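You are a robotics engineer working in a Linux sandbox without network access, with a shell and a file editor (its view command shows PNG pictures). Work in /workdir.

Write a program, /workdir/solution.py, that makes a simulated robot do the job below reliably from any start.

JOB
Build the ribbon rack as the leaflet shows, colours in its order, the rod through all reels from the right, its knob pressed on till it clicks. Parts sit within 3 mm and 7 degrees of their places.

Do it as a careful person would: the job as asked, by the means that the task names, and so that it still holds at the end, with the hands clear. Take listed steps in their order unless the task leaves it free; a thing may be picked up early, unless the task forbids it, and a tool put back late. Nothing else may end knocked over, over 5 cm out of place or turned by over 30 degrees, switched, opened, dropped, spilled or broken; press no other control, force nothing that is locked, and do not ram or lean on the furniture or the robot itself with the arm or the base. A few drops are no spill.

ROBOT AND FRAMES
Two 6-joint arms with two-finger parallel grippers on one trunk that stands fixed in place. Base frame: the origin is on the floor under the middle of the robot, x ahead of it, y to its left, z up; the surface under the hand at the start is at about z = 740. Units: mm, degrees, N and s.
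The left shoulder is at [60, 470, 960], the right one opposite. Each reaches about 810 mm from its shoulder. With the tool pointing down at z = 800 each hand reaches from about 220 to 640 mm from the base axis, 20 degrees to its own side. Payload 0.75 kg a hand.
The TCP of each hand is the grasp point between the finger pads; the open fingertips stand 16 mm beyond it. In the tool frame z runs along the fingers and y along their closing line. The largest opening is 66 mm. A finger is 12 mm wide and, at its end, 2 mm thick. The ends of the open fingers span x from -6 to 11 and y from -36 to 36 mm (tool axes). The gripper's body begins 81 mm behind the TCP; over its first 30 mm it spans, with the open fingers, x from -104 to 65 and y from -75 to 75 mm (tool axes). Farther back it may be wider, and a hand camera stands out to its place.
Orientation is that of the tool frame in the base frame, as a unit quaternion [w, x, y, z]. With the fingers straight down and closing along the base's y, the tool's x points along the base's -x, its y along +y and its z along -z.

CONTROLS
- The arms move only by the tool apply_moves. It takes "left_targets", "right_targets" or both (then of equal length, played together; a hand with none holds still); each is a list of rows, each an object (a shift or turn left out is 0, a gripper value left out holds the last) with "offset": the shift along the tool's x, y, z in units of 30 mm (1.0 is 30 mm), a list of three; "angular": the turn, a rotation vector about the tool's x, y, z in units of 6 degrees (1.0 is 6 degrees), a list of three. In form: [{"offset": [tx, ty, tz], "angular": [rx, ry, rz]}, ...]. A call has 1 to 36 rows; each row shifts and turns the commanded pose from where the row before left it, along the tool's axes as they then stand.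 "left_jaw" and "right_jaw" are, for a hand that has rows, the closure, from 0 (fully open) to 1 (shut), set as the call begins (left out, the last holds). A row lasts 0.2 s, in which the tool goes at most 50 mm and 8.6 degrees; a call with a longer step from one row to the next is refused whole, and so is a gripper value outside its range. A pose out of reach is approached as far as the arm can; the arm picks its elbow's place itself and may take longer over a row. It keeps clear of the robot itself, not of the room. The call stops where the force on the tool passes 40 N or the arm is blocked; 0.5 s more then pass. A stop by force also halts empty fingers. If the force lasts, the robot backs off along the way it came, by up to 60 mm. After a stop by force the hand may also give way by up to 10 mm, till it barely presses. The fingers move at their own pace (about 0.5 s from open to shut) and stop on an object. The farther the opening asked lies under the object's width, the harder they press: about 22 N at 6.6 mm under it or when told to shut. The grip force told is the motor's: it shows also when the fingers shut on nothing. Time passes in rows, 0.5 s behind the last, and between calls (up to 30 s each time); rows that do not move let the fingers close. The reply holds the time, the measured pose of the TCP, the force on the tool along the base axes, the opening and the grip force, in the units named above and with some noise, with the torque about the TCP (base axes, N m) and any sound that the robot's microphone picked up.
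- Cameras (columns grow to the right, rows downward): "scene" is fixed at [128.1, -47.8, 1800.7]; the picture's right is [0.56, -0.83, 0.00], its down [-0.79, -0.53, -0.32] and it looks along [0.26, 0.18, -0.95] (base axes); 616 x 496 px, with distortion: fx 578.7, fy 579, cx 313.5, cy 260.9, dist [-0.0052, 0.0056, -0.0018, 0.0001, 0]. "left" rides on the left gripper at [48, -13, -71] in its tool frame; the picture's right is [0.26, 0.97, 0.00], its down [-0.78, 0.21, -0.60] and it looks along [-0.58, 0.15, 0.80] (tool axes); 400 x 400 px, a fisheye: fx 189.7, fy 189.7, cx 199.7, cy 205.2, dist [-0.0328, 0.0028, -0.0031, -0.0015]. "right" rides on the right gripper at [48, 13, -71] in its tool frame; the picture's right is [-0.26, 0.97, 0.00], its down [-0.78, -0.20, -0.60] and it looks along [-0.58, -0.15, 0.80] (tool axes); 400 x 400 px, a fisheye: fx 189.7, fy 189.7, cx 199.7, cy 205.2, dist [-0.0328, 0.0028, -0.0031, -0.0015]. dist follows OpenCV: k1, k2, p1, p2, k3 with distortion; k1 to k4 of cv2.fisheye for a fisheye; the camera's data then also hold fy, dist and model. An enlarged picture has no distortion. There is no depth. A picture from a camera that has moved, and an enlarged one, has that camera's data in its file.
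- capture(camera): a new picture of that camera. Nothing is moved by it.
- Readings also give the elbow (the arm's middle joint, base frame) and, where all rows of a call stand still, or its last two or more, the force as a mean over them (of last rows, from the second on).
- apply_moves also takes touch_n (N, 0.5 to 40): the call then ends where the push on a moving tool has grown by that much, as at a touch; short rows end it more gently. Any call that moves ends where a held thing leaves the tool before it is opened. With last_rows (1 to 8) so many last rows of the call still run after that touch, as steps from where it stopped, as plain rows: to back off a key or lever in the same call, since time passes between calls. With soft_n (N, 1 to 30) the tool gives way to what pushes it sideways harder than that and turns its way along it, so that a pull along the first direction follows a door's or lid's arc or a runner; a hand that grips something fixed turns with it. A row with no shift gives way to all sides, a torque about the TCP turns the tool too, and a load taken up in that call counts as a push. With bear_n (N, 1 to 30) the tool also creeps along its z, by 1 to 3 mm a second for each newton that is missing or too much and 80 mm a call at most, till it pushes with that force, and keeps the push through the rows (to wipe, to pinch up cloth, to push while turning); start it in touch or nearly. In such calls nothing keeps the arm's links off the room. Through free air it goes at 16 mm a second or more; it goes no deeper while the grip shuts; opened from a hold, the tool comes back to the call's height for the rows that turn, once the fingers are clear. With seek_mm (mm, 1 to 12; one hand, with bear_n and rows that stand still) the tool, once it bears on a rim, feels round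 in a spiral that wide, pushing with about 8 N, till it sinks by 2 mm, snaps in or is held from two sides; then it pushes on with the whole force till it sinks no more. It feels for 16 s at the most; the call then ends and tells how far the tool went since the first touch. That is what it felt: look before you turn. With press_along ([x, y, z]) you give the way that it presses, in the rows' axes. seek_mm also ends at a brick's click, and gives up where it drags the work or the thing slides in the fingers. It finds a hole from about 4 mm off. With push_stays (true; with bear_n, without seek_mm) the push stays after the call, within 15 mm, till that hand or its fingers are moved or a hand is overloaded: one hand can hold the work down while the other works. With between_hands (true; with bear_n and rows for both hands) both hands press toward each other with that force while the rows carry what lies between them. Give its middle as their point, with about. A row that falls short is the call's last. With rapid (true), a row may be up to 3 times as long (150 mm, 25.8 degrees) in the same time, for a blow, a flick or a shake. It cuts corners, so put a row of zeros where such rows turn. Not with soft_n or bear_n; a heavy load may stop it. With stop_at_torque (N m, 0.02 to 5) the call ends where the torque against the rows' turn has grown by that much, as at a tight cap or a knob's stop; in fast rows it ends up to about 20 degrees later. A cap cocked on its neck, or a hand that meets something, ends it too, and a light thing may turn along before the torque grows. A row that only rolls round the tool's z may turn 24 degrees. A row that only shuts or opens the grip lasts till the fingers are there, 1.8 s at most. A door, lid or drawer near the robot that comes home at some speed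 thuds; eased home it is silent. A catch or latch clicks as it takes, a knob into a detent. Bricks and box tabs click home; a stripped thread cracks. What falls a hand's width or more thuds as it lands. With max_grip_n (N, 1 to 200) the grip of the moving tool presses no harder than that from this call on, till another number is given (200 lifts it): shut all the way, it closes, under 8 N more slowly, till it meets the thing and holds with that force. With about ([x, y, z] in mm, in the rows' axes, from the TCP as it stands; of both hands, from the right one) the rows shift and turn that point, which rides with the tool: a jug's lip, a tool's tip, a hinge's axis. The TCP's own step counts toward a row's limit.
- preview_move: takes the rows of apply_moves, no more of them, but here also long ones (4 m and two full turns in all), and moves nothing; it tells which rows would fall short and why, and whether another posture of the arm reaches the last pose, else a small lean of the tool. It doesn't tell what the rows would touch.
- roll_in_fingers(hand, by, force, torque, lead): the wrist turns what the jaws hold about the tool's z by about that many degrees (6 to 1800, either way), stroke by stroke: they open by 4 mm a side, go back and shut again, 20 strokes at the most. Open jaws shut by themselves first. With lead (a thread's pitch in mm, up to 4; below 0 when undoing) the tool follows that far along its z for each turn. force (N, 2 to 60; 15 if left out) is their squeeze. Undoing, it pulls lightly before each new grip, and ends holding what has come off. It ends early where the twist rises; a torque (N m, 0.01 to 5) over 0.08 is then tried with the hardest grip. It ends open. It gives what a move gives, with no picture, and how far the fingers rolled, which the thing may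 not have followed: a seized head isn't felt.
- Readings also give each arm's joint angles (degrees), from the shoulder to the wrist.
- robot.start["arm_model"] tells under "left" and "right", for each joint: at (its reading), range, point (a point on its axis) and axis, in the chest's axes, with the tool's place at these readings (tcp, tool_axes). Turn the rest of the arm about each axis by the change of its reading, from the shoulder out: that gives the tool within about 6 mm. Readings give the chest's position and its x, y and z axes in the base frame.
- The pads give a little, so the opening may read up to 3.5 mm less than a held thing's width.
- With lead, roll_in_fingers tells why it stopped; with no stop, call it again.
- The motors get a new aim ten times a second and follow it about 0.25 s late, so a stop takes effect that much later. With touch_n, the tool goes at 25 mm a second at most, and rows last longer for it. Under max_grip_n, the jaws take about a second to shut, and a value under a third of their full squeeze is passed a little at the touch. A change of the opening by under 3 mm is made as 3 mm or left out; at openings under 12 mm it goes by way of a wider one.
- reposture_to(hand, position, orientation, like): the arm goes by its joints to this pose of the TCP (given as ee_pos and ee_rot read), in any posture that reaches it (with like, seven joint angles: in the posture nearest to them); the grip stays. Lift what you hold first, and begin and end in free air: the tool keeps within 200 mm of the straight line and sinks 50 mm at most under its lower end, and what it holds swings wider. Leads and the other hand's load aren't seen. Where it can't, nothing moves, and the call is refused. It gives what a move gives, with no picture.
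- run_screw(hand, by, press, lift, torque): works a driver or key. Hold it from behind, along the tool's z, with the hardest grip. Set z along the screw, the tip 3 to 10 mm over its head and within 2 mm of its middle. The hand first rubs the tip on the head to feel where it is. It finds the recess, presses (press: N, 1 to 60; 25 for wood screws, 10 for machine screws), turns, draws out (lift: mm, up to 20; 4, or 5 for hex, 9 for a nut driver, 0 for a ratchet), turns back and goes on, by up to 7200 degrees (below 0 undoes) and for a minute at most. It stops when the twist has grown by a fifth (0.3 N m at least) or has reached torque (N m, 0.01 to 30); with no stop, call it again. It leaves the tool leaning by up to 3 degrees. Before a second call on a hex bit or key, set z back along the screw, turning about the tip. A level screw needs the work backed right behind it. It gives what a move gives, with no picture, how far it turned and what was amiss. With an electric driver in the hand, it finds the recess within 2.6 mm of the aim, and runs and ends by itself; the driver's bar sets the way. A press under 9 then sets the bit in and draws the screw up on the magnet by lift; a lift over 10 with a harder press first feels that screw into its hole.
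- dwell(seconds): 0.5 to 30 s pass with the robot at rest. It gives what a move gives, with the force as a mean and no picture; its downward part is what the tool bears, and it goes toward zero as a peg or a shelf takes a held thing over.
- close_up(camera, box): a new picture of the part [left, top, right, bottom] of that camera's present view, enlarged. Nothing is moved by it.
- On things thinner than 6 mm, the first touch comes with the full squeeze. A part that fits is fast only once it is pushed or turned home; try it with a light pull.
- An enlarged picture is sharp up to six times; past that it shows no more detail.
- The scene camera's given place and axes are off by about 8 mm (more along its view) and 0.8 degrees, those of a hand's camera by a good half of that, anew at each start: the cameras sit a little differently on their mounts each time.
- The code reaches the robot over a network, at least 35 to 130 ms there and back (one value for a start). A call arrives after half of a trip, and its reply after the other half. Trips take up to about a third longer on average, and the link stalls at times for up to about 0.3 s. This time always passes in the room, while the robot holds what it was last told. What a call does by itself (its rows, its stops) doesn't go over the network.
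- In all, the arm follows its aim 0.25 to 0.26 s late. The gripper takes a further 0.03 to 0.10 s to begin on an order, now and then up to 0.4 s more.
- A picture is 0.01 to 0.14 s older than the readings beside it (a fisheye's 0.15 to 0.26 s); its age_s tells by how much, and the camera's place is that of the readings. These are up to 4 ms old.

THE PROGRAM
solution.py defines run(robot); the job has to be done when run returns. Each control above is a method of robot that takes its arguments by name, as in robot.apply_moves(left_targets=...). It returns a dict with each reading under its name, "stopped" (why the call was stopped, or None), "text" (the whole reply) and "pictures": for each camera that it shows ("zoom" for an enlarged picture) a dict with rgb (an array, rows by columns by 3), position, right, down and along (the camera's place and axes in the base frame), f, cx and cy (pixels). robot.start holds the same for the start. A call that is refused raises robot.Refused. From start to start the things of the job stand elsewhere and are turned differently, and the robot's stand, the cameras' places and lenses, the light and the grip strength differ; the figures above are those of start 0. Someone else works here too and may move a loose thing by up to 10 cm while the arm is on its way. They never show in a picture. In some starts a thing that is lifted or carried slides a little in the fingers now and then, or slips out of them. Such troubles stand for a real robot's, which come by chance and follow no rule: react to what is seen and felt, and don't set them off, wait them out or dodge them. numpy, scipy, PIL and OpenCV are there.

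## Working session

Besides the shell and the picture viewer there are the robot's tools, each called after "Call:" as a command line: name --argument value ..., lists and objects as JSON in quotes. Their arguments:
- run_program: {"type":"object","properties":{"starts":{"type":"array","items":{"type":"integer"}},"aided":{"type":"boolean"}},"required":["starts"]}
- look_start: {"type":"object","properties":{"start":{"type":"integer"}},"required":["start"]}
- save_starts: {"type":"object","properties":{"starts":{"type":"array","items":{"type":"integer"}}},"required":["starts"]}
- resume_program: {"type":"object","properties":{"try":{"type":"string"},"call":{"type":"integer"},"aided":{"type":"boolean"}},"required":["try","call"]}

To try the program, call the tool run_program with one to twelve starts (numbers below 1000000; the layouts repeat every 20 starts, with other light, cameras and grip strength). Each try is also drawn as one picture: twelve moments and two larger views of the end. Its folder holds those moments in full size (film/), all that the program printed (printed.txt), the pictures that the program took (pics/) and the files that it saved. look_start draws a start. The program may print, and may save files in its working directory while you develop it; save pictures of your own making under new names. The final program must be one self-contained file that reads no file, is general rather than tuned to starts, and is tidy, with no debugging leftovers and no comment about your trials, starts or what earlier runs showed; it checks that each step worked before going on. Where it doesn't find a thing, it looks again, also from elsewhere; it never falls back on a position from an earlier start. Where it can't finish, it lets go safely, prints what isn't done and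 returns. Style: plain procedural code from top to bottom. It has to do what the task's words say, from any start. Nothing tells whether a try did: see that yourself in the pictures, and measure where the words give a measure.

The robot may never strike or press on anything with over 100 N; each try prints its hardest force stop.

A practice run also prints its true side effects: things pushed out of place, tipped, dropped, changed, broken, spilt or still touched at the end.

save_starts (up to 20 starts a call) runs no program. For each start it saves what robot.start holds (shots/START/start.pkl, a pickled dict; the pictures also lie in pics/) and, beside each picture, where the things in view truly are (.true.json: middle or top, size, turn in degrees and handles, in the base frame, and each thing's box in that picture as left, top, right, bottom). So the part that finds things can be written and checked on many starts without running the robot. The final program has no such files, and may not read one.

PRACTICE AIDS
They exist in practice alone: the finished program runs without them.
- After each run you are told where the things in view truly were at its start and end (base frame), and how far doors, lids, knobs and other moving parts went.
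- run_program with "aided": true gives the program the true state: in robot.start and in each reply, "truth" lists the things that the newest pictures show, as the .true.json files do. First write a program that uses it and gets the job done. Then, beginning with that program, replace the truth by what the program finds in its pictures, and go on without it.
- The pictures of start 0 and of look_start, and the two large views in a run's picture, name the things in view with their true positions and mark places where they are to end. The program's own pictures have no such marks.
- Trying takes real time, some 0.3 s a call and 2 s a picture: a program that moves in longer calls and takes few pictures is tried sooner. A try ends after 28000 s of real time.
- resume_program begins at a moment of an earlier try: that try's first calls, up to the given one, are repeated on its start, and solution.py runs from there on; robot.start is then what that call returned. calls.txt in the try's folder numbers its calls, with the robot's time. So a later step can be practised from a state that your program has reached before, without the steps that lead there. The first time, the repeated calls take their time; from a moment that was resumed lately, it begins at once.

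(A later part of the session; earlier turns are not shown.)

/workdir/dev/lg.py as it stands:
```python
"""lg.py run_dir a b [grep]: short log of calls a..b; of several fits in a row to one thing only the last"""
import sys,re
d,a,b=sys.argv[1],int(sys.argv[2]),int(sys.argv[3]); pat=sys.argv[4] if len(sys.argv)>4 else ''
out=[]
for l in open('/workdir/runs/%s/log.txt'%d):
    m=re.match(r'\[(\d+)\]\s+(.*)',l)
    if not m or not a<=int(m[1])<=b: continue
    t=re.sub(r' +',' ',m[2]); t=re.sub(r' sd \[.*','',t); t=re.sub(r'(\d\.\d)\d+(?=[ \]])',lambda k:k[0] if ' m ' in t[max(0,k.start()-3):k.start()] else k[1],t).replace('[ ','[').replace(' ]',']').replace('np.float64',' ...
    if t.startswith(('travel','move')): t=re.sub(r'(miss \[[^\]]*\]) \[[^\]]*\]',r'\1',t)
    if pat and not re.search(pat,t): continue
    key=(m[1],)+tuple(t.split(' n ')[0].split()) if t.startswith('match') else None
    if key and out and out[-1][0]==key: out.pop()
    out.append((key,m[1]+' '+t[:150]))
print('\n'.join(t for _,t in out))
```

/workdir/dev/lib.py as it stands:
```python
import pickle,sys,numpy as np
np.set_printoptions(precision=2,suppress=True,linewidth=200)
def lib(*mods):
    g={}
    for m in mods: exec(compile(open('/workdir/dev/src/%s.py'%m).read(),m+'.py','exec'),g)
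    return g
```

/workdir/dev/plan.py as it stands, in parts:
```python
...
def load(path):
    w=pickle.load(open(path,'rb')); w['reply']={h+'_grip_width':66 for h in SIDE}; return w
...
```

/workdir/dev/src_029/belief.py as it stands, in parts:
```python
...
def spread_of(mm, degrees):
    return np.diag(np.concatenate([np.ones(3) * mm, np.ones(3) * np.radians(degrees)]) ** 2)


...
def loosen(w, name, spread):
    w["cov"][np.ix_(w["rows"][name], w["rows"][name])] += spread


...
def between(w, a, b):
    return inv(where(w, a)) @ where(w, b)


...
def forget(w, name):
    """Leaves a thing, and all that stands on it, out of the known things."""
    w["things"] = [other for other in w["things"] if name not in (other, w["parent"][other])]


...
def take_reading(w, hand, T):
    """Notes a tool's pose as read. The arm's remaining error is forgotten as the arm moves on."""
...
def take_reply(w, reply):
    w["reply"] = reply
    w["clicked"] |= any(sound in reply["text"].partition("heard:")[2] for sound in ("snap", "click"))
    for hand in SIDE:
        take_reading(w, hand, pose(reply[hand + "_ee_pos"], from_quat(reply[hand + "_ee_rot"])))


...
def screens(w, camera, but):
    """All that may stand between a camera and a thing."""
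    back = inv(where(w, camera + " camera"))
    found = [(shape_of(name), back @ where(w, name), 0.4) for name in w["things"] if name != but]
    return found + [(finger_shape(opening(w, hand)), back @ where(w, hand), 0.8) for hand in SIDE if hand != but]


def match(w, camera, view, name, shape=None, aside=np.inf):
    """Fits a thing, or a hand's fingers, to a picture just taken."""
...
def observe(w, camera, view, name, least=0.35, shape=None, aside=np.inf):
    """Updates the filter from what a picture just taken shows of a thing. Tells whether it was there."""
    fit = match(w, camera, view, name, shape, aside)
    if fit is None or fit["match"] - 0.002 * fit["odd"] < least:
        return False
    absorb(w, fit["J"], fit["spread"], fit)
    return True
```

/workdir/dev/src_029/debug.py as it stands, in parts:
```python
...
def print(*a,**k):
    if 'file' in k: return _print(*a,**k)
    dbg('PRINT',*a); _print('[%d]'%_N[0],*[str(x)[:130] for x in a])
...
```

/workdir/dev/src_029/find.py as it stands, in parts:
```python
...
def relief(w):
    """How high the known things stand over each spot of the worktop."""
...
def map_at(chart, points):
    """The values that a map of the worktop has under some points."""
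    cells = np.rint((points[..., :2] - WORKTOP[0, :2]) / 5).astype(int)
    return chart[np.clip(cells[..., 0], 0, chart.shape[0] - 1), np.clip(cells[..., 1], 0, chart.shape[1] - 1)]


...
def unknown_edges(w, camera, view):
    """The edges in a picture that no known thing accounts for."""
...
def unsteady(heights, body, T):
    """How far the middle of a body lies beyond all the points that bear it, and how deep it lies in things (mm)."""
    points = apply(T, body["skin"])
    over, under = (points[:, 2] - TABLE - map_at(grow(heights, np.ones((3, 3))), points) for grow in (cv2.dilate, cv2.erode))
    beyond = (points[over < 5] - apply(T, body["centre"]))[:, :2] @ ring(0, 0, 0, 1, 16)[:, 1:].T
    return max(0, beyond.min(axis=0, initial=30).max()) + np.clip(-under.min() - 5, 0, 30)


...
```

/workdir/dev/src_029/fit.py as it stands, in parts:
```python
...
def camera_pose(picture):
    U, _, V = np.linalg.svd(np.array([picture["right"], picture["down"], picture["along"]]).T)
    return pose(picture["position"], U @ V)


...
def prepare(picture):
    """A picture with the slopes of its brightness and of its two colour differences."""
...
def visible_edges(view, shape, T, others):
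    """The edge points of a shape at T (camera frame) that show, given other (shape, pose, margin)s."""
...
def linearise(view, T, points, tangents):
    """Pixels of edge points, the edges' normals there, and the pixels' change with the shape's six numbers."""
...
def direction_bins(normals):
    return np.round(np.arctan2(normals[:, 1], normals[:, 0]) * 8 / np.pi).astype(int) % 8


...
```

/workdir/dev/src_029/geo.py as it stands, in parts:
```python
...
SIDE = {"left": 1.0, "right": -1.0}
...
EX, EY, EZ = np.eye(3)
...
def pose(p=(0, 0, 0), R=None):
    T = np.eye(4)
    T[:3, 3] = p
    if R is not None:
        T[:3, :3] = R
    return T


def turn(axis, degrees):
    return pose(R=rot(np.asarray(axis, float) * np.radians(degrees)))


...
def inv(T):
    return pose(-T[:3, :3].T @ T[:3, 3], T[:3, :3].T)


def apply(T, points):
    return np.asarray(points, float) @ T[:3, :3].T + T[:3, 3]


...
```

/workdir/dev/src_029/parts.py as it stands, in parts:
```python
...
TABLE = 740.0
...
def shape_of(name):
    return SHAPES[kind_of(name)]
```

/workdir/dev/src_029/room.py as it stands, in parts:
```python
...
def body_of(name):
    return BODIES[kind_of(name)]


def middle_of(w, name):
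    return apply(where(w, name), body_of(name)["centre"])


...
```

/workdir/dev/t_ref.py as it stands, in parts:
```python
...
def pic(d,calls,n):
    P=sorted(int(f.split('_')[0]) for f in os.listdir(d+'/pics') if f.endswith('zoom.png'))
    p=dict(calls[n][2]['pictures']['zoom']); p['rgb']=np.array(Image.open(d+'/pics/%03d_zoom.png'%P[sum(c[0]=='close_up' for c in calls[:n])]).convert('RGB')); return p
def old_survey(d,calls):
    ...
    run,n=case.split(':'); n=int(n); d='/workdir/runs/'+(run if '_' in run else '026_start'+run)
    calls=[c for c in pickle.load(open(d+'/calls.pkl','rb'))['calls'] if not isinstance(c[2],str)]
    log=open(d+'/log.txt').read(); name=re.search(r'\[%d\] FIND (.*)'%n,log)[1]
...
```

View /workdir/dev/v.png

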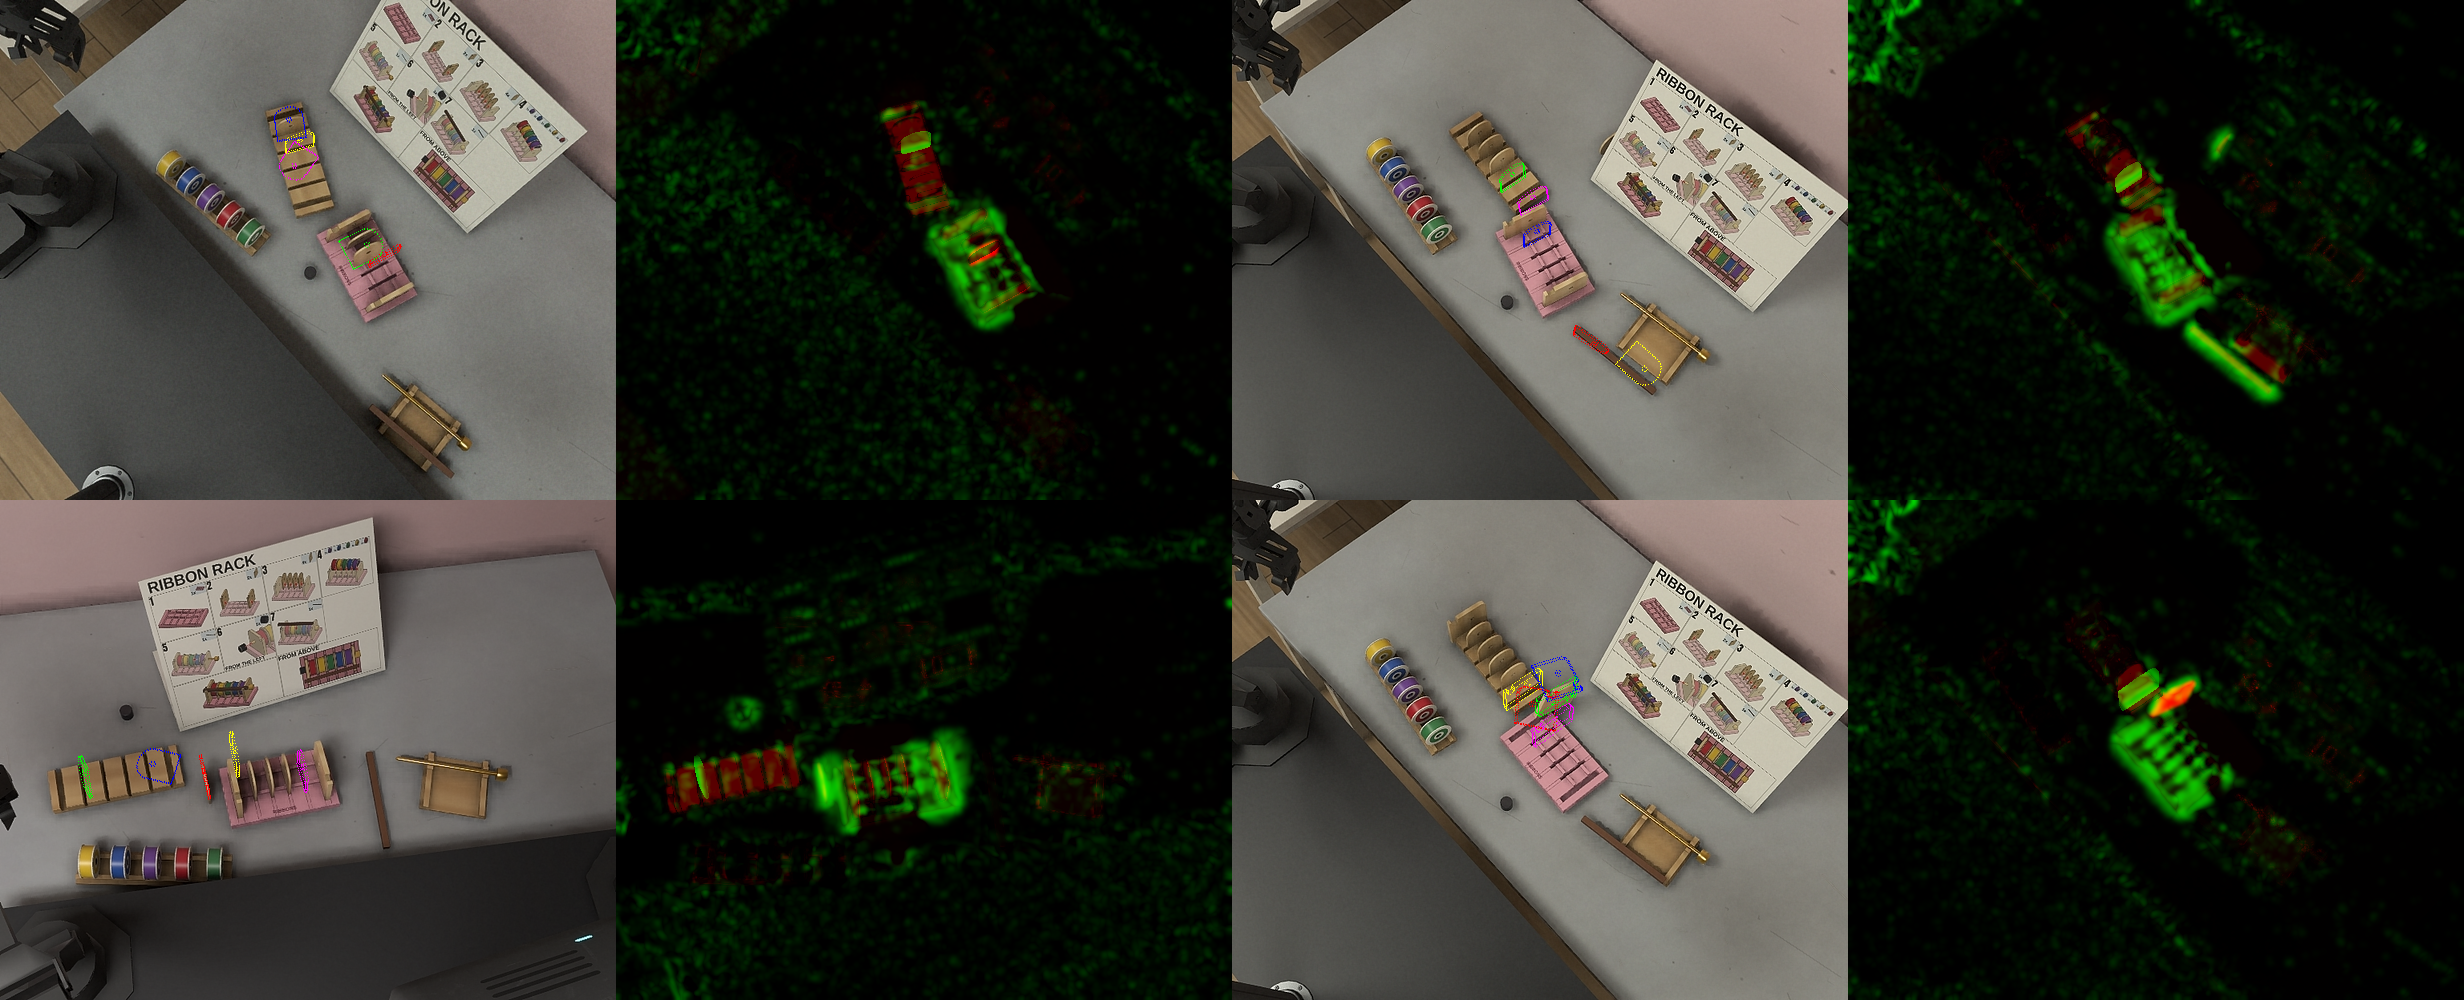

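```bash
cd /workdir/dev; cat > t_uns.py <<'EOF'
from lib import *
import os,re,glob
g=lib(*'geo shape parts fit belief room move grip find'.split()); globals().update(g)
for d in sorted(sum((glob.glob('/workdir/runs/%s_*'%r) for r in sys.argv[1:]),[])):
    L=open(d+'/log.txt').read().split('\n')
    ws=sorted(int(f[2:-4]) for f in os.listdir(d) if f.startswith('w_'))
    for i,l in enumerate(L):
        m=re.match(r'\[(\d+)\]\s+TRUE (.*?) \(array\(\[(.*?)\]\)',l)
        if not m or 'FOUND' not in L[i-1]: continue
        name=m[2]; off=np.array([float(x) for x in m[3].split(',')]); n=int(m[1])
        f=re.search(r'\[([^\]]*)\] yaw (\S+) up \[([^\]]*)\]',L[i-1]); p=np.array(f[1].split(),float); up=np.array(f[3].split(),float)
        T=pose(p)@turn(EZ,float(f[2]))@turn(EY,-np.degrees(np.arcsin(np.clip(up[0],-1,1))))@turn(EX,np.degrees(np.arctan2(up[1],up[2])))
        w=pickle.load(open(d+'/w_%d.pkl'%max(k for k in ws if k<n),'rb')); forget(w,name)
        H=relief(w); body=body_of(name)
        pts=apply(T,body['skin']); under=pts[:,2]-TABLE-map_at(cv2.erode(H,np.ones((3,3))),pts)
        views={}
        for k in range(i-1,0,-1):
            mm=re.match(r'\[(\d+)\]\s+match (\w+) %s n (\d+) m (\S+) odd (\S+)'%name,L[k])
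            if mm and int(mm[1]) not in views and mm[2]!='scene': views[int(mm[1])]=(mm[3],float(mm[4])-.002*float(mm[5]))
            if mm and mm[2]=='scene' or len(views)>=3: break
        print(d[-11:],'%4d %-9s'%(n,name),'BAD' if np.linalg.norm(off)>16 else 'ok ','uns %4.1f deep %5.1f'%(unsteady(H,body,T),-under.min()),' '.join('n%s/%.2f'%v for k,v in sorted(views.items())))
EOF
python3 t_uns.py 028 029
```

```text
028_start42   87 end 1     ok  uns  0.0 deep   1.3 n229/0.47 n225/0.41
028_start42  331 reel 4    ok  uns 14.6 deep  19.6 n261/0.73 n282/0.72
028_start42  442 rod       ok  uns  3.1 deep -13.4 n200/0.58 n183/0.35
028_start42  460 rod       BAD uns  7.0 deep  12.0 n178/0.60 n190/0.67
028_start42  497 rod       ok  uns  0.0 deep   1.0 n215/0.73 n186/0.78
028_start43   98 end 1     ok  uns 12.3 deep  17.3 n307/0.62 n267/0.78
028_start43  126 end 1     ok  uns  0.0 deep   0.2 n237/0.76 n257/0.77
028_start43  324 divider 1 BAD uns  5.3 deep  10.3 n100/0.44 n68/0.24 n84/0.58
028_start43  337 divider 1 BAD uns  9.6 deep  14.6 n36/0.42 n72/0.55
028_start43  503 divider 1 BAD uns  2.6 deep   2.9 n190/0.28 n196/0.44 n193/0.41
028_start43  540 divider 1 BAD uns 11.3 deep  16.2 n182/0.75 n173/0.51 n177/0.58
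028_start43  578 divider 1 BAD uns  3.7 deep  -0.5 n174/0.65 n194/0.47 n196/0.39
028_start43  591 divider 1 BAD uns 11.0 deep  16.0 n66/0.43 n69/0.52
028_start43  634 divider 1 ok  uns  0.0 deep   0.0 n128/0.76 n127/0.77 n113/0.64
028_start43  699 divider 3 ok  uns  0.0 deep   0.3 n186/0.66 n164/0.74
028_start43 1025 bar       ok  uns  0.0 deep  -2.2 n281/0.35 n278/0.53 n273/0.40
028_start46  128 end 1     ok  uns  0.0 deep  -0.8 n277/0.64 n248/0.59
028_start46  233 divider 1 ok  uns  0.0 deep   1.2 n102/0.67 n131/0.68 n128/0.69
028_start46  275 divider 2 ok  uns  0.0 deep   0.6 n127/0.71 n113/0.69
028_start46  317 divider 3 ok  uns  0.0 deep   1.3 n168/0.62 n192/0.66
028_start46  427 divider 3 ok  uns  0.0 deep  -4.1 n147/0.76 n170/0.73 n168/0.81
028_start46  465 divider 3 ok  uns  0.0 deep   0.2 n182/0.79 n169/0.69
028_start46  744 bar       ok  uns  0.0 deep   0.5 n303/0.80 n303/0.58
028_start47  451 knob      ok  uns  0.0 deep  -0.2 n106/0.58 n116/0.63 n99/0.61
028_start48  158 divider 1 ok  uns  0.0 deep   0.1 n135/0.76 n178/0.73 n64/0.75
028_start48  256 reel 0    ok  uns  0.0 deep   0.1 n293/0.62 n294/0.63
028_start48  484 bar       ok  uns  0.0 deep   0.4 n286/0.75 n272/0.76
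028_start49   87 end 1     ok  uns  0.0 deep  -0.2 n220/0.72 n305/0.74
028_start49  143 end 0     ok  uns  0.0 deep   1.0 n257/0.76 n279/0.68
028_start49  216 divider 1 ok  uns  5.6 deep  10.6 n164/0.66 n174/0.70
028_start49  295 divider 3 ok  uns  0.0 deep   0.6 n158/0.78 n175/0.68
028_start49  312 divider 3 ok  uns  0.0 deep   0.4 n184/0.82 n171/0.63
028_start49  328 divider 3 ok  uns  0.0 deep   0.2 n184/0.82 n170/0.62
028_start49  535 knob      ok  uns  0.0 deep  -0.2 n92/0.58 n92/0.64
028_start49  629 bar       ok  uns  0.0 deep   0.2 n303/0.68 n303/0.86
028_start52  156 divider 0 ok  uns  0.0 deep   0.3 n172/0.67 n175/0.62
028_start52  270 reel 1    ok  uns  0.0 deep  -3.2 n294/0.65 n293/0.60
028_start52  360 reel 4    ok  uns  0.0 deep  -8.0 n283/0.68 n278/0.68 n280/0.67
028_start52  396 reel 4    ok  uns  0.0 deep   0.1 n280/0.65 n283/0.65
028_start52  489 rod       BAD uns  1.5 deep   6.5 n210/0.60 n208/0.63
028_start52  526 rod       ok  uns  0.0 deep   0.3 n216/0.69 n216/0.74
028_start55  333 divider 3 BAD uns  3.5 deep   4.9 n183/0.63 n181/0.59 n181/0.42
028_start55  869 divider 3 BAD uns  3.5 deep   3.0 n183/0.63 n180/0.55 n181/0.44
028_start57   76 end 1     ok  uns  0.0 deep   0.5 n316/0.65 n300/0.56
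028_start57  116 end 0     ok  uns  0.0 deep  -0.4 n292/0.64 n268/0.57
028_start57  169 divider 0 ok  uns  0.0 deep  -0.0 n172/0.73 n132/0.73
028_start57  211 divider 1 ok  uns  0.0 deep   0.1 n152/0.70 n193/0.71
028_start57  464 divider 2 ok  uns  0.0 deep   0.9 n131/0.73 n132/0.62
028_start57  560 divider 3 ok  uns  0.0 deep  -2.1 n177/0.64 n178/0.63 n179/0.47
028_start57  685 reel 4    ok  uns  0.0 deep   0.1 n284/0.71 n283/0.72
028_start57  790 knob      ok  uns  0.0 deep  -0.0 n91/0.68 n105/0.55
029_start42   86 end 1     ok  uns  0.0 deep  -0.2 n269/0.58 n289/0.56
029_start42  301 reel 4    ok  uns  0.0 deep  -0.2 n282/0.76 n274/0.78 n291/0.77
029_start42  387 knob      ok  uns  0.0 deep  -1.4 n116/0.64 n115/0.75
029_start52   74 end 1     ok  uns  0.0 deep  -2.2 n164/0.77 n272/0.69
029_start52   91 end 1     ok  uns  0.0 deep  -2.1 n229/0.69 n270/0.63
029_start52  108 end 1     ok  uns 13.1 deep  18.1 n222/0.74 n250/0.53
029_start52  125 end 1     ok  uns  0.0 deep   0.3 n240/0.74 n270/0.66
029_start52  141 end 1     ok  uns  0.0 deep   0.4 n221/0.75 n270/0.65
029_start52  157 end 1     ok  uns  0.0 deep   0.6 n221/0.75 n317/0.68
029_start52  173 end 1     ok  uns  0.0 deep   0.5 n297/0.65 n317/0.68
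029_start52  202 end 1     ok  uns  0.0 deep  -3.4 n322/0.50 n325/0.45
029_start55  100 end 0     ok  uns  0.0 deep   1.3 n273/0.64 n278/0.60
029_start55  264 reel 2    ok  uns  0.0 deep  -0.0 n300/0.73 n300/0.68
029_start55  321 reel 3    BAD uns 30.0 deep  53.6 n82/0.49 n119/0.50 n118/0.68
029_start57  103 end 1     BAD uns  0.0 deep  -2.1 n147/0.47 n267/0.38 n206/0.48
029_start57  135 end 1     ok  uns  0.0 deep   0.7 n271/0.74 n304/0.71
029_start57  198 end 0     ok  uns  0.0 deep   0.8 n296/0.65 n256/0.71
029_start57  275 divider 0 BAD uns  8.0 deep   9.7 n129/0.16 n161/0.35 n132/0.61
029_start57  302 divider 0 BAD uns  4.7 deep   7.4 n139/0.14 n173/0.43 n153/0.52
029_start57  330 divider 0 BAD uns  4.6 deep   5.7 n187/0.16 n171/0.43 n157/0.52
029_start57  349 divider 0 BAD uns 10.7 deep  12.5 n157/0.31 n125/0.47 n122/0.77
029_start57  462 divider 0 ok  uns  0.0 deep   0.6 n128/0.67 n172/0.70 n175/0.71
029_start57  490 divider 0 BAD uns  6.7 deep   9.1 n162/0.21 n159/0.48 n114/0.61
029_start57  516 divider 0 BAD uns 12.1 deep -15.0 n176/0.23 n180/0.44 n179/0.60
029_start57  535 divider 0 BAD uns  0.0 deep  -2.5 n163/0.51 n127/0.30 n69/0.57
029_start60  112 divider 0 ok  uns  0.0 deep  -1.1 n177/0.77 n178/0.66
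029_start60  302 reel 4    ok  uns  0.0 deep   0.2 n295/0.70 n294/0.67
029_start60  450 bar       ok  uns  0.0 deep   1.8 n303/0.81 n304/0.69
029_start61   83 end 1     ok  uns  0.0 deep  -0.4 n279/0.67 n246/0.63
029_start61  124 end 0     ok  uns  0.0 deep   0.5 n285/0.69 n256/0.64
029_start61  167 divider 0 ok  uns  0.0 deep   0.2 n181/0.81 n164/0.82
029_start61  192 divider 0 ok  uns  0.0 deep   1.5 n147/0.84 n183/0.80
029_start61  330 reel 0    ok  uns  0.0 deep  -2.6 n298/0.73 n291/0.78
029_start61  377 reel 1    ok  uns  0.0 deep   0.1 n300/0.77 n300/0.72
029_start64  103 end 1     ok  uns  0.0 deep  -0.7 n320/0.61 n246/0.62
029_start64  163 end 1     ok  uns  0.0 deep  -0.0 n230/0.62 n229/0.68
029_start64  409 reel 3    ok  uns  0.0 deep   0.1 n303/0.63 n303/0.62
029_start64  479 rod       ok  uns  0.0 deep   1.8 n143/0.72 n183/0.72
029_start64  495 rod       ok  uns  0.0 deep   0.9 n143/0.69 n166/0.75
029_start64  511 rod       ok  uns  0.0 deep   0.2 n139/0.74 n162/0.73
029_start64  527 rod       ok  uns  0.0 deep   0.2 n139/0.74 n167/0.73
029_start64  543 rod       ok  uns  0.0 deep   0.1 n139/0.74 n167/0.74
029_start64  559 rod       ok  uns  0.0 deep   1.4 n141/0.71 n168/0.74
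029_start64  575 rod       ok  uns  0.0 deep   0.4 n139/0.72 n168/0.73
029_start64  591 rod       ok  uns  0.0 deep   0.6 n137/0.73 n164/0.73
029_start65  297 rod       ok  uns  0.0 deep  -3.2 n205/0.66 n204/0.67
029_start65  366 knob      ok  uns  0.0 deep  -0.5 n116/0.60 n115/0.68
029_start65  438 bar       ok  uns  0.0 deep  -9.3 n283/0.70 n292/0.72
029_start73  174 divider 3 BAD uns 12.5 deep  17.5 n163/0.24 n172/0.39 n127/0.50
029_start73  191 divider 3 BAD uns 18.9 deep  23.9 n158/0.40 n115/0.20 n152/0.54
029_start73  209 divider 3 ok  uns  0.0 deep   0.8 n177/0.64 n158/0.81
029_start73  326 reel 4    ok  uns  0.0 deep  -0.1 n303/0.67 n297/0.78
029_start73  426 knob      ok  uns  0.0 deep  -3.2 n107/0.55 n25/0.79
029_start76  102 end 0     ok  uns  0.0 deep -14.4 n296/0.61 n324/0.66
029_start76  210 divider 3 ok  uns  0.0 deep   0.3 n158/0.73 n170/0.74
029_start76  294 reel 1    ok  uns  0.0 deep  -8.3 n304/0.61 n271/0.60 n298/0.67
029_start79  135 divider 1 ok  uns  0.0 deep   0.7 n176/0.77 n164/0.79
029_start79  170 divider 1 ok  uns  0.0 deep   0.4 n159/0.80 n146/0.84
029_start79  249 divider 2 BAD uns  0.0 deep  -3.2 n43/0.76 n153/0.41
029_start79  260 divider 2 BAD uns  1.1 deep   6.1 n67/0.59 n95/0.44
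029_start79  272 divider 2 BAD uns  2.9 deep   7.9 n94/0.56 n40/0.38
029_start79  285 divider 2 BAD uns  0.4 deep   5.4 n72/0.83 n122/0.20 n72/0.54
029_start79  298 divider 2 BAD uns  0.0 deep  -0.1 n40/0.67 n70/0.59
029_start79  317 divider 2 BAD uns  0.0 deep  -3.9 n39/0.64 n97/0.51
029_start79  351 divider 2 BAD uns  1.2 deep   6.2 n120/0.59 n12/0.65
029_start79  371 divider 2 BAD uns  0.0 deep   4.9 n29/0.74 n116/0.62
```

```bash
cd /workdir/dev; python3 lg.py 029_start79 236 262 | cut -c1-200 | head -90; ls ../runs/029_start79/ov_02[45]*
```

```text
237 PRINT Trouble while setting in the divider 2: injected drop
237 REGROUP
238 PRINT Trouble while setting in the divider 2: the divider 2 has slipped out of the fingers
238 REGROUP
240 FIND divider 2
241 travel left at [214.8 530. 1059.6] miss [0.2 0.0 0.4] room 76 w 66.0 6.0s
242 match scene stand n 785 m 0.73 odd 2.7 chg [-0.2 -0.1 0.0 0.0 -0.0 -0.0]
242 match scene base n 674 m 0.54 odd 0.2 chg [-0.2 -0.2 0.0 0.0 -0.0 0.0]
242 match scene rest n 352 m 0.68 odd 2.1 chg [-0.2 0.0 -0.0 0.0 -0.0 -0.0]
242 likely 81 22472 [(0.15, [370.0, 20.0, 820.0], -17), (0.14, [385.0, 20.0, 766.0], -17), (0.13, [396.0, 56.0, 823.0], -99)] 10.4s
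242 likely 1520 177 [(0.15, [365.0, 18.0, 812.0], -69), (0.15, [385.0, 18.0, 767.0], -69), (0.15, [383.0, 13.0, 821.0], -49)] 18.9s
242 likely 1520 177 [(0.11, [467.0, 285.0, 817.0], 111), (0.1, [472.0, 285.0, 817.0], 111), (0.1, [465.0, 298.0, 802.0], 153)] 15.2s
242 likely 1520 177 [(0.1, [475.0, 196.0, 783.0], 44), (0.1, [469.0, 236.0, 806.0], -26), (0.1, [465.0, 240.0, 803.0], 31)] 16.1s
242 likely 1520 177 [(0.11, [461.0, 223.0, 782.0], 57), (0.11, [466.0, 218.0, 781.0], 57), (0.11, [468.0, 211.0, 774.0], 61)] 13.4s
243 match scene divider 2 n 175 m 0.49 odd 4.7 chg [-4.4 11.0 -10.3 -14.1 0.4 -1.]
244 match scene divider 2 n 174 m 0.49 odd 0.5 chg [0.4 -0.0 -0.1 -0.0 0.0 -0.3]
245 travel right at [425.2 -40.9 898.9] miss [0.8 1.2 2.3] room 63 w 65.8 4.1s
246 match right base n 328 m 0.64 odd 1.3 chg [1.1 0.7 -0.4 0.2 -0.2 -0.0]
246 match right divider 2 n 43 m 0.78 odd 10.1 chg [6.8 2.0 -2.8 0.1 0.0 0.2]
247 travel right at [391. 2.1 901.1] miss [-0.6 0.7 0.1] room 25 w 65.8 4.9s
248 match right base n 352 m 0.70 odd 2.4 chg [0.4 0.4 -0.9 -0.1 0.2 0.0]
248 match right divider 2 n 153 m 0.48 odd 34.1 chg [0.6 -5.7 4.9 -0.2 -4.4 0.5]
248 FOUND divider 2 [455. -13.9 762.3] yaw 157.3 up [-1. -0.0 0.0]
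249 TRUE divider 2 (([-1.3, -8.7, -20.4]), [421.0, 4.0, 785.0], -105.0, 4)
249 STEP setting in the divider 2
250 travel right at [215.5 -530.9 1058.5] miss [-0.5 0.9 1.4] room 76 w 65.8 4.5s
250 SHIFT none 0.9s
250 PRINT Trouble while setting in the divider 2: the divider 2 is not where it was
250 REGROUP
252 FIND divider 2
253 match scene stand n 785 m 0.74 odd 2.4 chg [-0.2 -0.1 0.0 0.0 -0.0 -0.]
253 match scene base n 684 m 0.54 odd 0.2 chg [-0.0 -0.0 0.0 0.0 -0.0 0.0]
253 match scene rest n 352 m 0.68 odd 1.7 chg [-0.2 0.0 -0.0 0.0 -0.0 -0.0]
253 likely 81 22472 [(0.15, [385.0, 20.0, 766.0], -17), (0.14, [365.0, 20.0, 822.0], -17), (0.12, [388.0, 28.0, 766.0], -30)] 2.7s
253 likely 1520 177 [(0.15, [387.0, 21.0, 781.0], 0), (0.15, [376.0, 16.0, 798.0], -11), (0.15, [383.0, 22.0, 781.0], -23)] 10.2s
253 likely 1520 177 [(0.11, [467.0, 285.0, 817.0], 111), (0.11, [462.0, 280.0, 826.0], 111), (0.11, [455.0, 283.0, 837.0], 153)] 10.6s
253 likely 1520 177 [(0.1, [469.0, 243.0, 793.0], 92), (0.1, [465.0, 240.0, 803.0], 31), (0.1, [464.0, 243.0, 793.0], 92)] 11.8s
253 likely 1520 177 [(0.12, [466.0, 218.0, 781.0], 57), (0.11, [463.0, 211.0, 774.0], 61), (0.11, [463.0, 216.0, 774.0], 61)] 14.0s
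254 match scene divider 2 n 185 m 0.18 odd 13.2 chg [0.2 -11.9 -4.7 -29.9 0.0 -0.0]
254 match scene divider 2 None
254 match scene divider 2 n 33 m 0.82 odd 12.7 chg [-0.1 -21.1 -4.8 -29.1 -0.2 0.4]
255 match scene divider 2 n 123 m 0.53 odd 2.8 chg [0.8 0.1 -0.1 0.1 0.6 1.5]
256 travel left at [476.8 314.7 892.1] miss [0.7 0.8 -0.4] room 121 w 66.0 3.3s
257 match left stand n 459 m 0.68 odd 1.0 chg [-1.1 -0.5 -0.1 0.0 0.0 -0.0]
257 match left divider 2 n 67 m 0.68 odd 45.8 chg [9.0 0.4 -8.0 -0.1 -2.9 0.4]
258 travel left at [490.3 251.7 892.4] miss [-1.6 0.6 -0.7] room 65 w 66.0 4.4s
259 match left stand n 351 m 0.66 odd 2.2 chg [-0.6 -1.7 -0.5 -0.2 0.0 0.0]
259 match left divider 2 n 95 m 0.45 odd 2.9 chg [-4. 0.5 0.5 0.1 1.1 -1.0]
259 FOUND divider 2 [445.7 304.2 754.4] yaw -76.2 up [-1. -0.0 0.0]
260 TRUE divider 2 (([-10.9, -9.7, -27.2]), [489.0, 297.0, 783.0], -117.0, 0)
260 STEP setting in the divider 2
260 SHIFT none 2.5s
260 PRINT Trouble while setting in the divider 2: the divider 2 is not where it was
260 REGROUP
262 FIND divider 2
../runs/029_start79/ov_0242_s.jpg
../runs/029_start79/ov_0243_s.jpg
../runs/029_start79/ov_0244_s.jpg
../runs/029_start79/ov_0246_r.jpg
../runs/029_start79/ov_0248_r.jpg
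../runs/029_start79/ov_0253_s.jpg
../runs/029_start79/ov_0254_s.jpg
../runs/029_start79/ov_0255_s.jpg
../runs/029_start79/ov_0257_l.jpg
../runs/029_start79/ov_0259_l.jpg
```

```bash
cd /workdir/dev; R=../runs/029_start79; python3 mont.py 4 0.7 $R/ov_0243_s.jpg $R/ov_0244_s.jpg $R/ov_0246_r.jpg $R/ov_0248_r.jpg; cat lg.py; cat mont.py
```

```text
"""lg.py run_dir a b [grep]: short log of calls a..b; of several fits in a row to one thing only the last"""
import sys,re
d,a,b=sys.argv[1],int(sys.argv[2]),int(sys.argv[3]); pat=sys.argv[4] if len(sys.argv)>4 else ''
out=[]
for l in open('/workdir/runs/%s/log.txt'%d):
    m=re.match(r'\[(\d+)\]\s+(.*)',l)
    if not m or not a<=int(m[1])<=b: continue
    t=re.sub(r' +',' ',m[2]); t=re.sub(r' sd \[.*','',t); t=re.sub(r'(\d\.\d)\d+(?=[ \]])',lambda k:k[0] if ' m ' in t[max(0,k.start()-3):k.start()] else k[1],t).replace('[ ','[').replace(' ]',']').replace('np.float64','').replace('array','')
    if t.startswith(('travel','move')): t=re.sub(r'(miss \[[^\]]*\]) \[[^\]]*\]',r'\1',t)
    if pat and not re.search(pat,t): continue
    key=(m[1],)+tuple(t.split(' n ')[0].split()) if t.startswith('match') else None
    if key and out and out[-1][0]==key: out.pop()
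    out.append((key,m[1]+' '+t[:150]))
print('\n'.join(t for _,t in out))
import sys
from PIL import Image
def mont(files,cols,out='/workdir/dev/v.png',scale=1.0):
    ims=[Image.open(f).convert('RGB') if isinstance(f,str) else Image.fromarray(f) for f in files]
    ims=[i.resize((int(i.width*scale),int(i.height*scale)),Image.LANCZOS) if scale!=1 else i for i in ims]
    w=max(i.width for i in ims);h=max(i.height for i in ims)
    rows=(len(ims)+cols-1)//cols
    W=Image.new('RGB',(w*cols,h*rows))
    for k,i in enumerate(ims): W.paste(i,((k%cols)*w,(k//cols)*h))
    W.save(out)
if __name__=='__main__':
    mont(sys.argv[3:],int(sys.argv[1]),scale=float(sys.argv[2]))
```

View /workdir/dev/v.png

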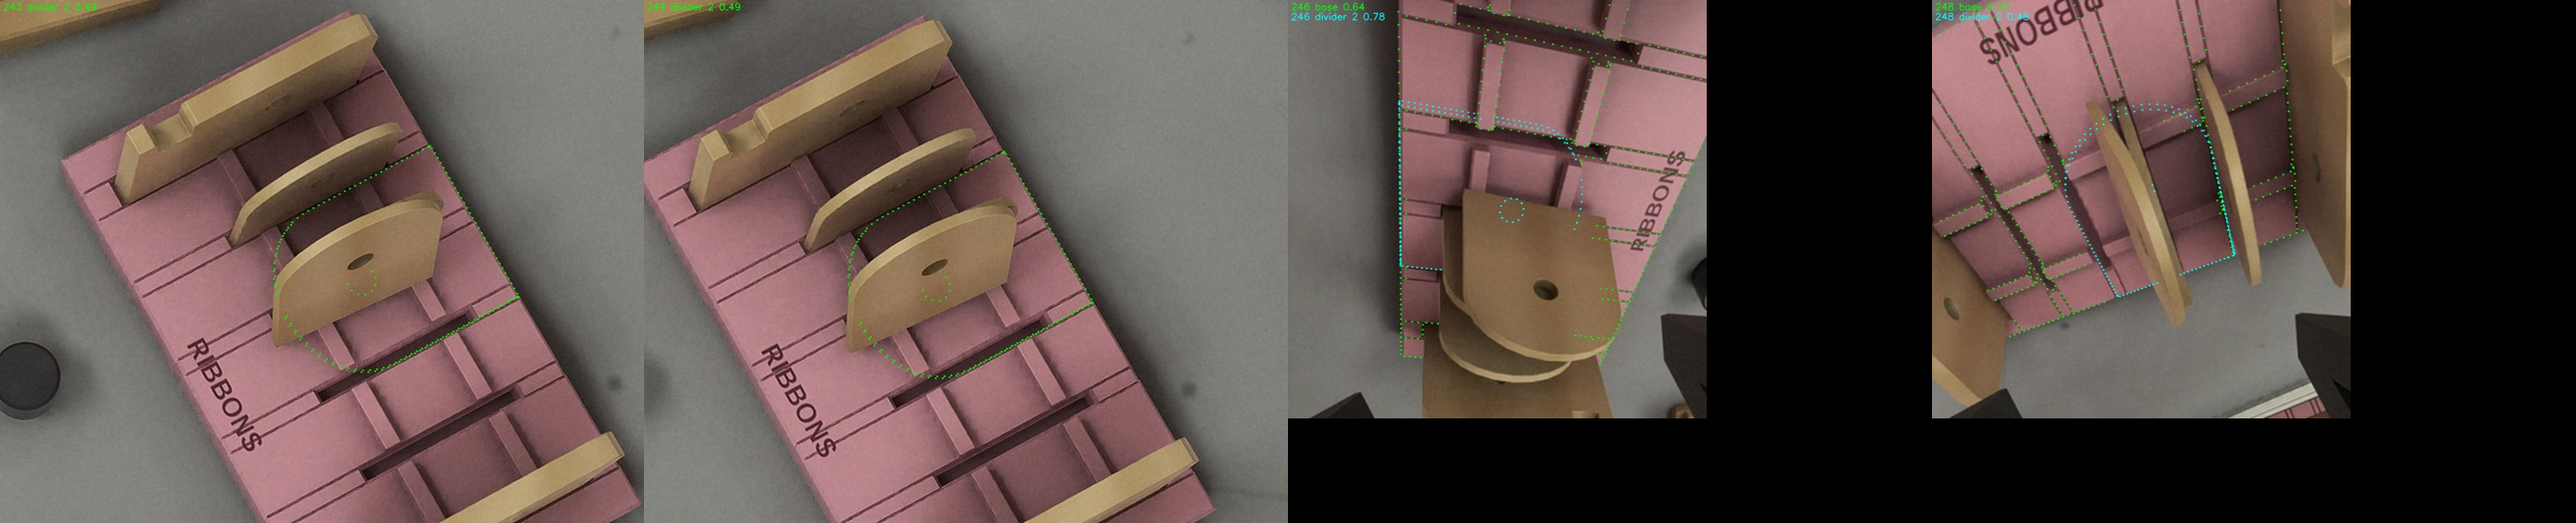

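```bash
cd /workdir/dev; cat > t_own.py <<'EOF'
from lib import *
import os,re,glob,cv2
from t_ref import pic
g=lib(*'geo shape parts fit belief room move grip find'.split()); globals().update(g)
def own(w,camera,view,name):
    T=between(w,camera+' camera',name); things=list(w['things']); forget(w,name)
    edges=unknown_edges(w,camera,view); w['things']=things
    whole=len(visible_edges(view,shape_of(name),T,[])[0])
    points,tangents,_=visible_edges(view,shape_of(name),T,screens(w,camera,name))
    px,nr,_=linearise(view,T,points,tangents)
    return edges[direction_bins(nr),*np.rint(px[:,::-1].T).astype(int)].sum()/max(whole,1)
for d in sorted(sum((glob.glob('/workdir/runs/%s*'%r) for r in sys.argv[1:]),[])):
    L=open(d+'/log.txt').read().split('\n')
    ws=sorted(int(f[2:-4]) for f in os.listdir(d) if f.startswith('w_'))
    calls=[c for c in pickle.load(open(d+'/calls.pkl','rb'))['calls'] if not isinstance(c[2],str)]
    for i,l in enumerate(L):
        m=re.match(r'\[(\d+)\]\s+TRUE (.*?) \(array\(\[(.*?)\]\)',l)
        if not m or 'FOUND' not in L[i-1]: continue
        name=m[2]; off=np.array([float(x) for x in m[3].split(',')]); n=int(m[1])
        f=re.search(r'\[([^\]]*)\] yaw (\S+) up \[([^\]]*)\]',L[i-1]); p=np.array(f[1].split(),float); up=np.array(f[3].split(),float)
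        w=pickle.load(open(d+'/w_%d.pkl'%min(k for k in ws+[ws[-1]] if k>=min(n,ws[-1])),'rb'))
        if name not in w['things'] or w['parent'][name] is not None: continue
        views={}
        for k in range(i-1,0,-1):
            mm=re.match(r'\[(\d+)\]\s+match (\w+) %s n (\d+) m (\S+) odd (\S+)'%name,L[k])
            if mm and int(mm[1]) not in views: views[int(mm[1])]=(mm[2],mm[3],float(mm[4])-.002*float(mm[5]))
            if mm and mm[2]=='scene' or len(views)>=4: break
        out=''
        for k,(cam,cnt,mt) in sorted(views.items()):
            u=pickle.loads(pickle.dumps(w))
            take_reply(u,next(c[2] for c in calls[k-1::-1] if c[0] not in('close_up','capture')))
            P=pic(d,calls,k-1)
            if cam in SIDE: take_reading(u,cam,camera_pose(P)@inv(u['mount'][cam]))
            view=prepare(P)
            for o in ('stand','base','cradle','rest'):
                if np.linalg.norm(middle_of(u,o)-middle_of(u,name))<170: observe(u,cam,view,o)
            loosen(u,name,spread_of(1.5,1)); observe(u,cam,view,name,0)
            out+=' %s%s/%.2f/%.2f'%(cam[0],cnt,mt,own(u,cam,view,name))
        print(d[-11:].replace('start',''),'%4d %-9s'%(n,name),'BAD' if np.linalg.norm(off)>16 else 'ok ',out,flush=True)
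EOF
(timeout 570 python3 t_own.py 029_start5 029_start7 > /tmp/o1.txt 2>&1 &  timeout 570 python3 t_own.py 028_start4 028_start55 029_start6 > /tmp/o2.txt 2>&1; wait); cat /tmp/o1.txt /tmp/o2.txt | sort -k5,5 -s | awk '/BAD/{print; next} {a[++n]=$0} END{for(i=1;i<=n;i++)print a[i]}'
```

```text
029_57  103 end 1     BAD  l169/0.48/0.13 l147/0.47/0.21 r267/0.38/0.41 r206/0.48/0.42
029_55  321 reel 3    BAD  l86/0.48/0.18 l82/0.49/0.19 l119/0.50/0.20 l118/0.68/0.25
028_42  460 rod       BAD  s183/0.69/0.68 r178/0.60/0.64 r190/0.67/0.72
029_57  275 divider 0 BAD  s175/0.70/0.60 l129/0.16/0.16 l161/0.35/0.33 l132/0.61/0.48
029_57  302 divider 0 BAD  s175/0.74/0.66 l139/0.14/0.22 l173/0.43/0.45 l153/0.52/0.56
029_57  330 divider 0 BAD  s250/0.71/0.67 l187/0.16/0.20 l171/0.43/0.40 l157/0.52/0.57
029_57  349 divider 0 BAD  s144/0.50/0.48 l157/0.31/0.23 l125/0.47/0.52 l122/0.77/0.52
029_57  490 divider 0 BAD  s161/0.72/0.61 l162/0.21/0.16 l159/0.48/0.32 l114/0.61/0.47
029_57  516 divider 0 BAD  s220/0.72/0.76 l176/0.23/0.24 l180/0.44/0.47 l179/0.60/0.61
029_57  535 divider 0 BAD  s174/0.46/0.49 l163/0.51/0.50 l127/0.30/0.33 l69/0.57/0.45
029_73  174 divider 3 BAD  s162/0.64/0.37 l163/0.24/0.22 l172/0.39/0.41 l127/0.50/0.60
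029_73  191 divider 3 BAD  s154/0.72/0.55 l158/0.40/0.33 l115/0.20/0.26 l152/0.54/0.42
029_79  249 divider 2 BAD  s174/0.49/0.51 r43/0.76/0.42 r153/0.41/0.38
029_79  298 divider 2 BAD  s92/0.53/0.24 l40/0.67/0.37 l70/0.59/0.24
029_79  317 divider 2 BAD  s97/0.49/0.42 l39/0.64/0.38 l97/0.51/0.34
029_79  351 divider 2 BAD  s173/0.50/0.15 r120/0.59/0.32 r12/0.65/0.01
029_79  371 divider 2 BAD  s89/0.80/0.34 r29/0.74/0.21 r116/0.62/0.51
028_43  503 divider 1 BAD  r169/0.64/0.62 r190/0.28/0.53 r196/0.44/0.54 r193/0.41/0.50
028_43  540 divider 1 BAD  r181/0.76/0.73 r182/0.75/0.73 r173/0.51/0.50 r177/0.58/0.58
028_43  578 divider 1 BAD  r175/0.64/0.61 r174/0.65/0.61 r194/0.47/0.49 r196/0.39/0.53
028_55  333 divider 3 BAD  r182/0.62/0.60 r183/0.63/0.59 r181/0.59/0.67 r181/0.42/0.58
028_55  869 divider 3 BAD  r182/0.63/0.59 r183/0.63/0.58 r180/0.55/0.63 r181/0.44/0.59
029_52   74 end 1     ok   s281/0.76/0.74 l164/0.77/0.45 l272/0.69/0.72
029_52   91 end 1     ok   s249/0.74/0.61 l229/0.69/0.52 l270/0.63/0.72
029_52  108 end 1     ok   s255/0.68/0.62 l222/0.74/0.71 l250/0.53/0.53
029_52  125 end 1     ok   s295/0.71/0.71 l240/0.74/0.73 l270/0.66/0.66
029_52  141 end 1     ok   s275/0.73/0.68 l221/0.75/0.74 l270/0.65/0.66
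029_52  157 end 1     ok   s293/0.72/0.72 l221/0.75/0.74 l317/0.68/0.67
029_52  173 end 1     ok   s292/0.63/0.65 l297/0.65/0.76 l317/0.68/0.67
029_52  202 end 1     ok   s290/0.52/0.61 l322/0.50/0.64 l325/0.45/0.54
029_55  100 end 0     ok   s282/0.61/0.53 l273/0.64/0.54 l278/0.60/0.53
029_57  135 end 1     ok   s315/0.70/0.74 l271/0.74/0.74 l304/0.71/0.71
029_57  198 end 0     ok   s296/0.69/0.64 l296/0.65/0.62 l256/0.71/0.64
029_76  102 end 0     ok   s335/0.64/0.73 l296/0.61/0.74 l324/0.66/0.70
028_42   87 end 1     ok   s214/0.58/0.45 r229/0.47/0.42 r225/0.41/0.39
028_43   98 end 1     ok   s298/0.77/0.77 l307/0.62/0.73 l267/0.78/0.77
028_43  126 end 1     ok   s296/0.73/0.75 r237/0.76/0.75 r257/0.77/0.72
028_46  128 end 1     ok   s301/0.66/0.59 l277/0.64/0.54 l248/0.59/0.54
028_49   87 end 1     ok   s277/0.76/0.71 r220/0.72/0.77 r305/0.74/0.74
028_49  143 end 0     ok   s307/0.72/0.77 l257/0.76/0.72 l279/0.68/0.77
029_61   83 end 1     ok   s289/0.61/0.53 l279/0.67/0.59 l246/0.63/0.49
029_61  124 end 0     ok   s293/0.62/0.55 l285/0.69/0.61 l256/0.64/0.58
029_64  103 end 1     ok   s332/0.61/0.43 l320/0.61/0.48 l246/0.62/0.64
029_64  163 end 1     ok   s230/0.65/0.55 r230/0.62/0.48 r229/0.68/0.50
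029_55  264 reel 2    ok   s309/0.70/0.78 l300/0.73/0.80 l300/0.68/0.78
029_73  326 reel 4    ok   s377/0.77/0.83 l303/0.67/0.76 l297/0.78/0.82
029_76  294 reel 1    ok   l304/0.61/0.73 l304/0.61/0.72 l271/0.60/0.71 l298/0.67/0.79
028_42  331 reel 4    ok   s294/0.73/0.77 l261/0.73/0.73 l282/0.72/0.79
028_48  256 reel 0    ok   s320/0.74/0.83 l293/0.62/0.82 l294/0.63/0.82
029_60  302 reel 4    ok   s303/0.74/0.81 l295/0.70/0.79 l294/0.67/0.80
029_61  330 reel 0    ok   s317/0.72/0.80 l298/0.73/0.80 l291/0.78/0.82
029_61  377 reel 1    ok   s305/0.74/0.80 l300/0.77/0.80 l300/0.72/0.79
029_64  409 reel 3    ok   s303/0.73/0.80 l303/0.63/0.78 l303/0.62/0.76
028_43 1025 bar       ok   l127/0.71/0.52 l281/0.35/0.57 l278/0.53/0.55 l273/0.40/0.54
028_47  451 knob      ok   r106/0.60/0.62 r106/0.58/0.61 r116/0.63/0.70 r99/0.61/0.59
028_49  535 knob      ok   s100/0.60/0.68 l92/0.58/0.62 l92/0.64/0.71
029_73  426 knob      ok   s111/0.67/0.63 l107/0.55/0.62 l25/0.79/0.20
029_65  366 knob      ok   s116/0.78/0.76 l116/0.60/0.67 l115/0.68/0.71
029_64  591 rod       ok   s136/0.71/0.48 r137/0.73/0.50 r164/0.73/0.61
029_64  575 rod       ok   s136/0.71/0.49 r139/0.72/0.50 r168/0.73/0.62
029_64  527 rod       ok   s136/0.72/0.49 r139/0.74/0.51 r167/0.73/0.62
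029_64  543 rod       ok   s136/0.72/0.49 r139/0.74/0.51 r167/0.74/0.62
029_64  511 rod       ok   s137/0.72/0.49 r139/0.74/0.51 r162/0.73/0.62
029_64  479 rod       ok   s157/0.71/0.50 r143/0.72/0.50 r183/0.72/0.63
029_64  559 rod       ok   s172/0.72/0.49 r141/0.71/0.51 r168/0.74/0.64
029_64  495 rod       ok   s200/0.74/0.50 r143/0.69/0.51 r166/0.75/0.65
029_65  297 rod       ok   s207/0.75/0.78 r205/0.66/0.78 r204/0.67/0.77
028_42  497 rod       ok   s220/0.73/0.75 r215/0.73/0.80 r186/0.78/0.80
028_42  442 rod       ok   s222/0.72/0.77 r200/0.58/0.80 r183/0.35/0.79
029_65  438 bar       ok   s302/0.79/0.72 r283/0.70/0.68 r292/0.72/0.70
028_46  744 bar       ok   s312/0.78/0.78 r303/0.80/0.81 r303/0.58/0.79
028_49  629 bar       ok   s312/0.82/0.82 r303/0.68/0.80 r303/0.86/0.83
028_48  484 bar       ok   s312/0.84/0.77 r286/0.75/0.76 r272/0.76/0.71
029_60  450 bar       ok   s314/0.59/0.78 r303/0.81/0.78 r304/0.69/0.79
029_57  462 divider 0 ok   l131/0.68/0.63 l128/0.67/0.62 l172/0.70/0.66 l175/0.71/0.70
029_73  209 divider 3 ok   s209/0.73/0.74 l177/0.64/0.59 l158/0.81/0.76
029_76  210 divider 3 ok   s173/0.70/0.58 l158/0.73/0.66 l170/0.74/0.63
029_79  135 divider 1 ok   s180/0.73/0.80 l176/0.77/0.78 l164/0.79/0.78
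029_79  170 divider 1 ok   s190/0.75/0.78 l159/0.80/0.76 l146/0.84/0.80
028_43  634 divider 1 ok   l129/0.78/0.54 l128/0.76/0.53 l127/0.77/0.51 l113/0.64/0.49
028_43  699 divider 3 ok   s225/0.82/0.81 l186/0.66/0.76 l164/0.74/0.77
028_46  233 divider 1 ok   r104/0.67/0.41 r102/0.67/0.41 r131/0.68/0.48 r128/0.69/0.48
028_46  275 divider 2 ok   s151/0.74/0.60 l127/0.71/0.47 l113/0.69/0.49
028_46  317 divider 3 ok   s195/0.63/0.76 l168/0.62/0.76 l192/0.66/0.76
028_46  427 divider 3 ok   l147/0.76/0.68 l147/0.76/0.68 l170/0.73/0.78 l168/0.81/0.71
028_46  465 divider 3 ok   s171/0.73/0.77 l182/0.79/0.79 l169/0.69/0.74
028_48  158 divider 1 ok   l133/0.75/0.56 l135/0.76/0.56 l178/0.73/0.69 l64/0.75/0.31
028_49  216 divider 1 ok   s162/0.76/0.68 r164/0.66/0.66 r174/0.70/0.64
028_49  295 divider 3 ok   s198/0.76/0.76 l158/0.78/0.77 l175/0.68/0.72
028_49  312 divider 3 ok   s198/0.77/0.76 l184/0.82/0.79 l171/0.63/0.75
028_49  328 divider 3 ok   s199/0.76/0.76 l184/0.82/0.79 l170/0.62/0.76
029_60  112 divider 0 ok   s140/0.72/0.55 l177/0.77/0.74 l178/0.66/0.66
029_61  167 divider 0 ok   s170/0.76/0.75 l181/0.81/0.77 l164/0.82/0.78
029_61  192 divider 0 ok   s207/0.79/0.77 l147/0.84/0.79 l183/0.80/0.77
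```

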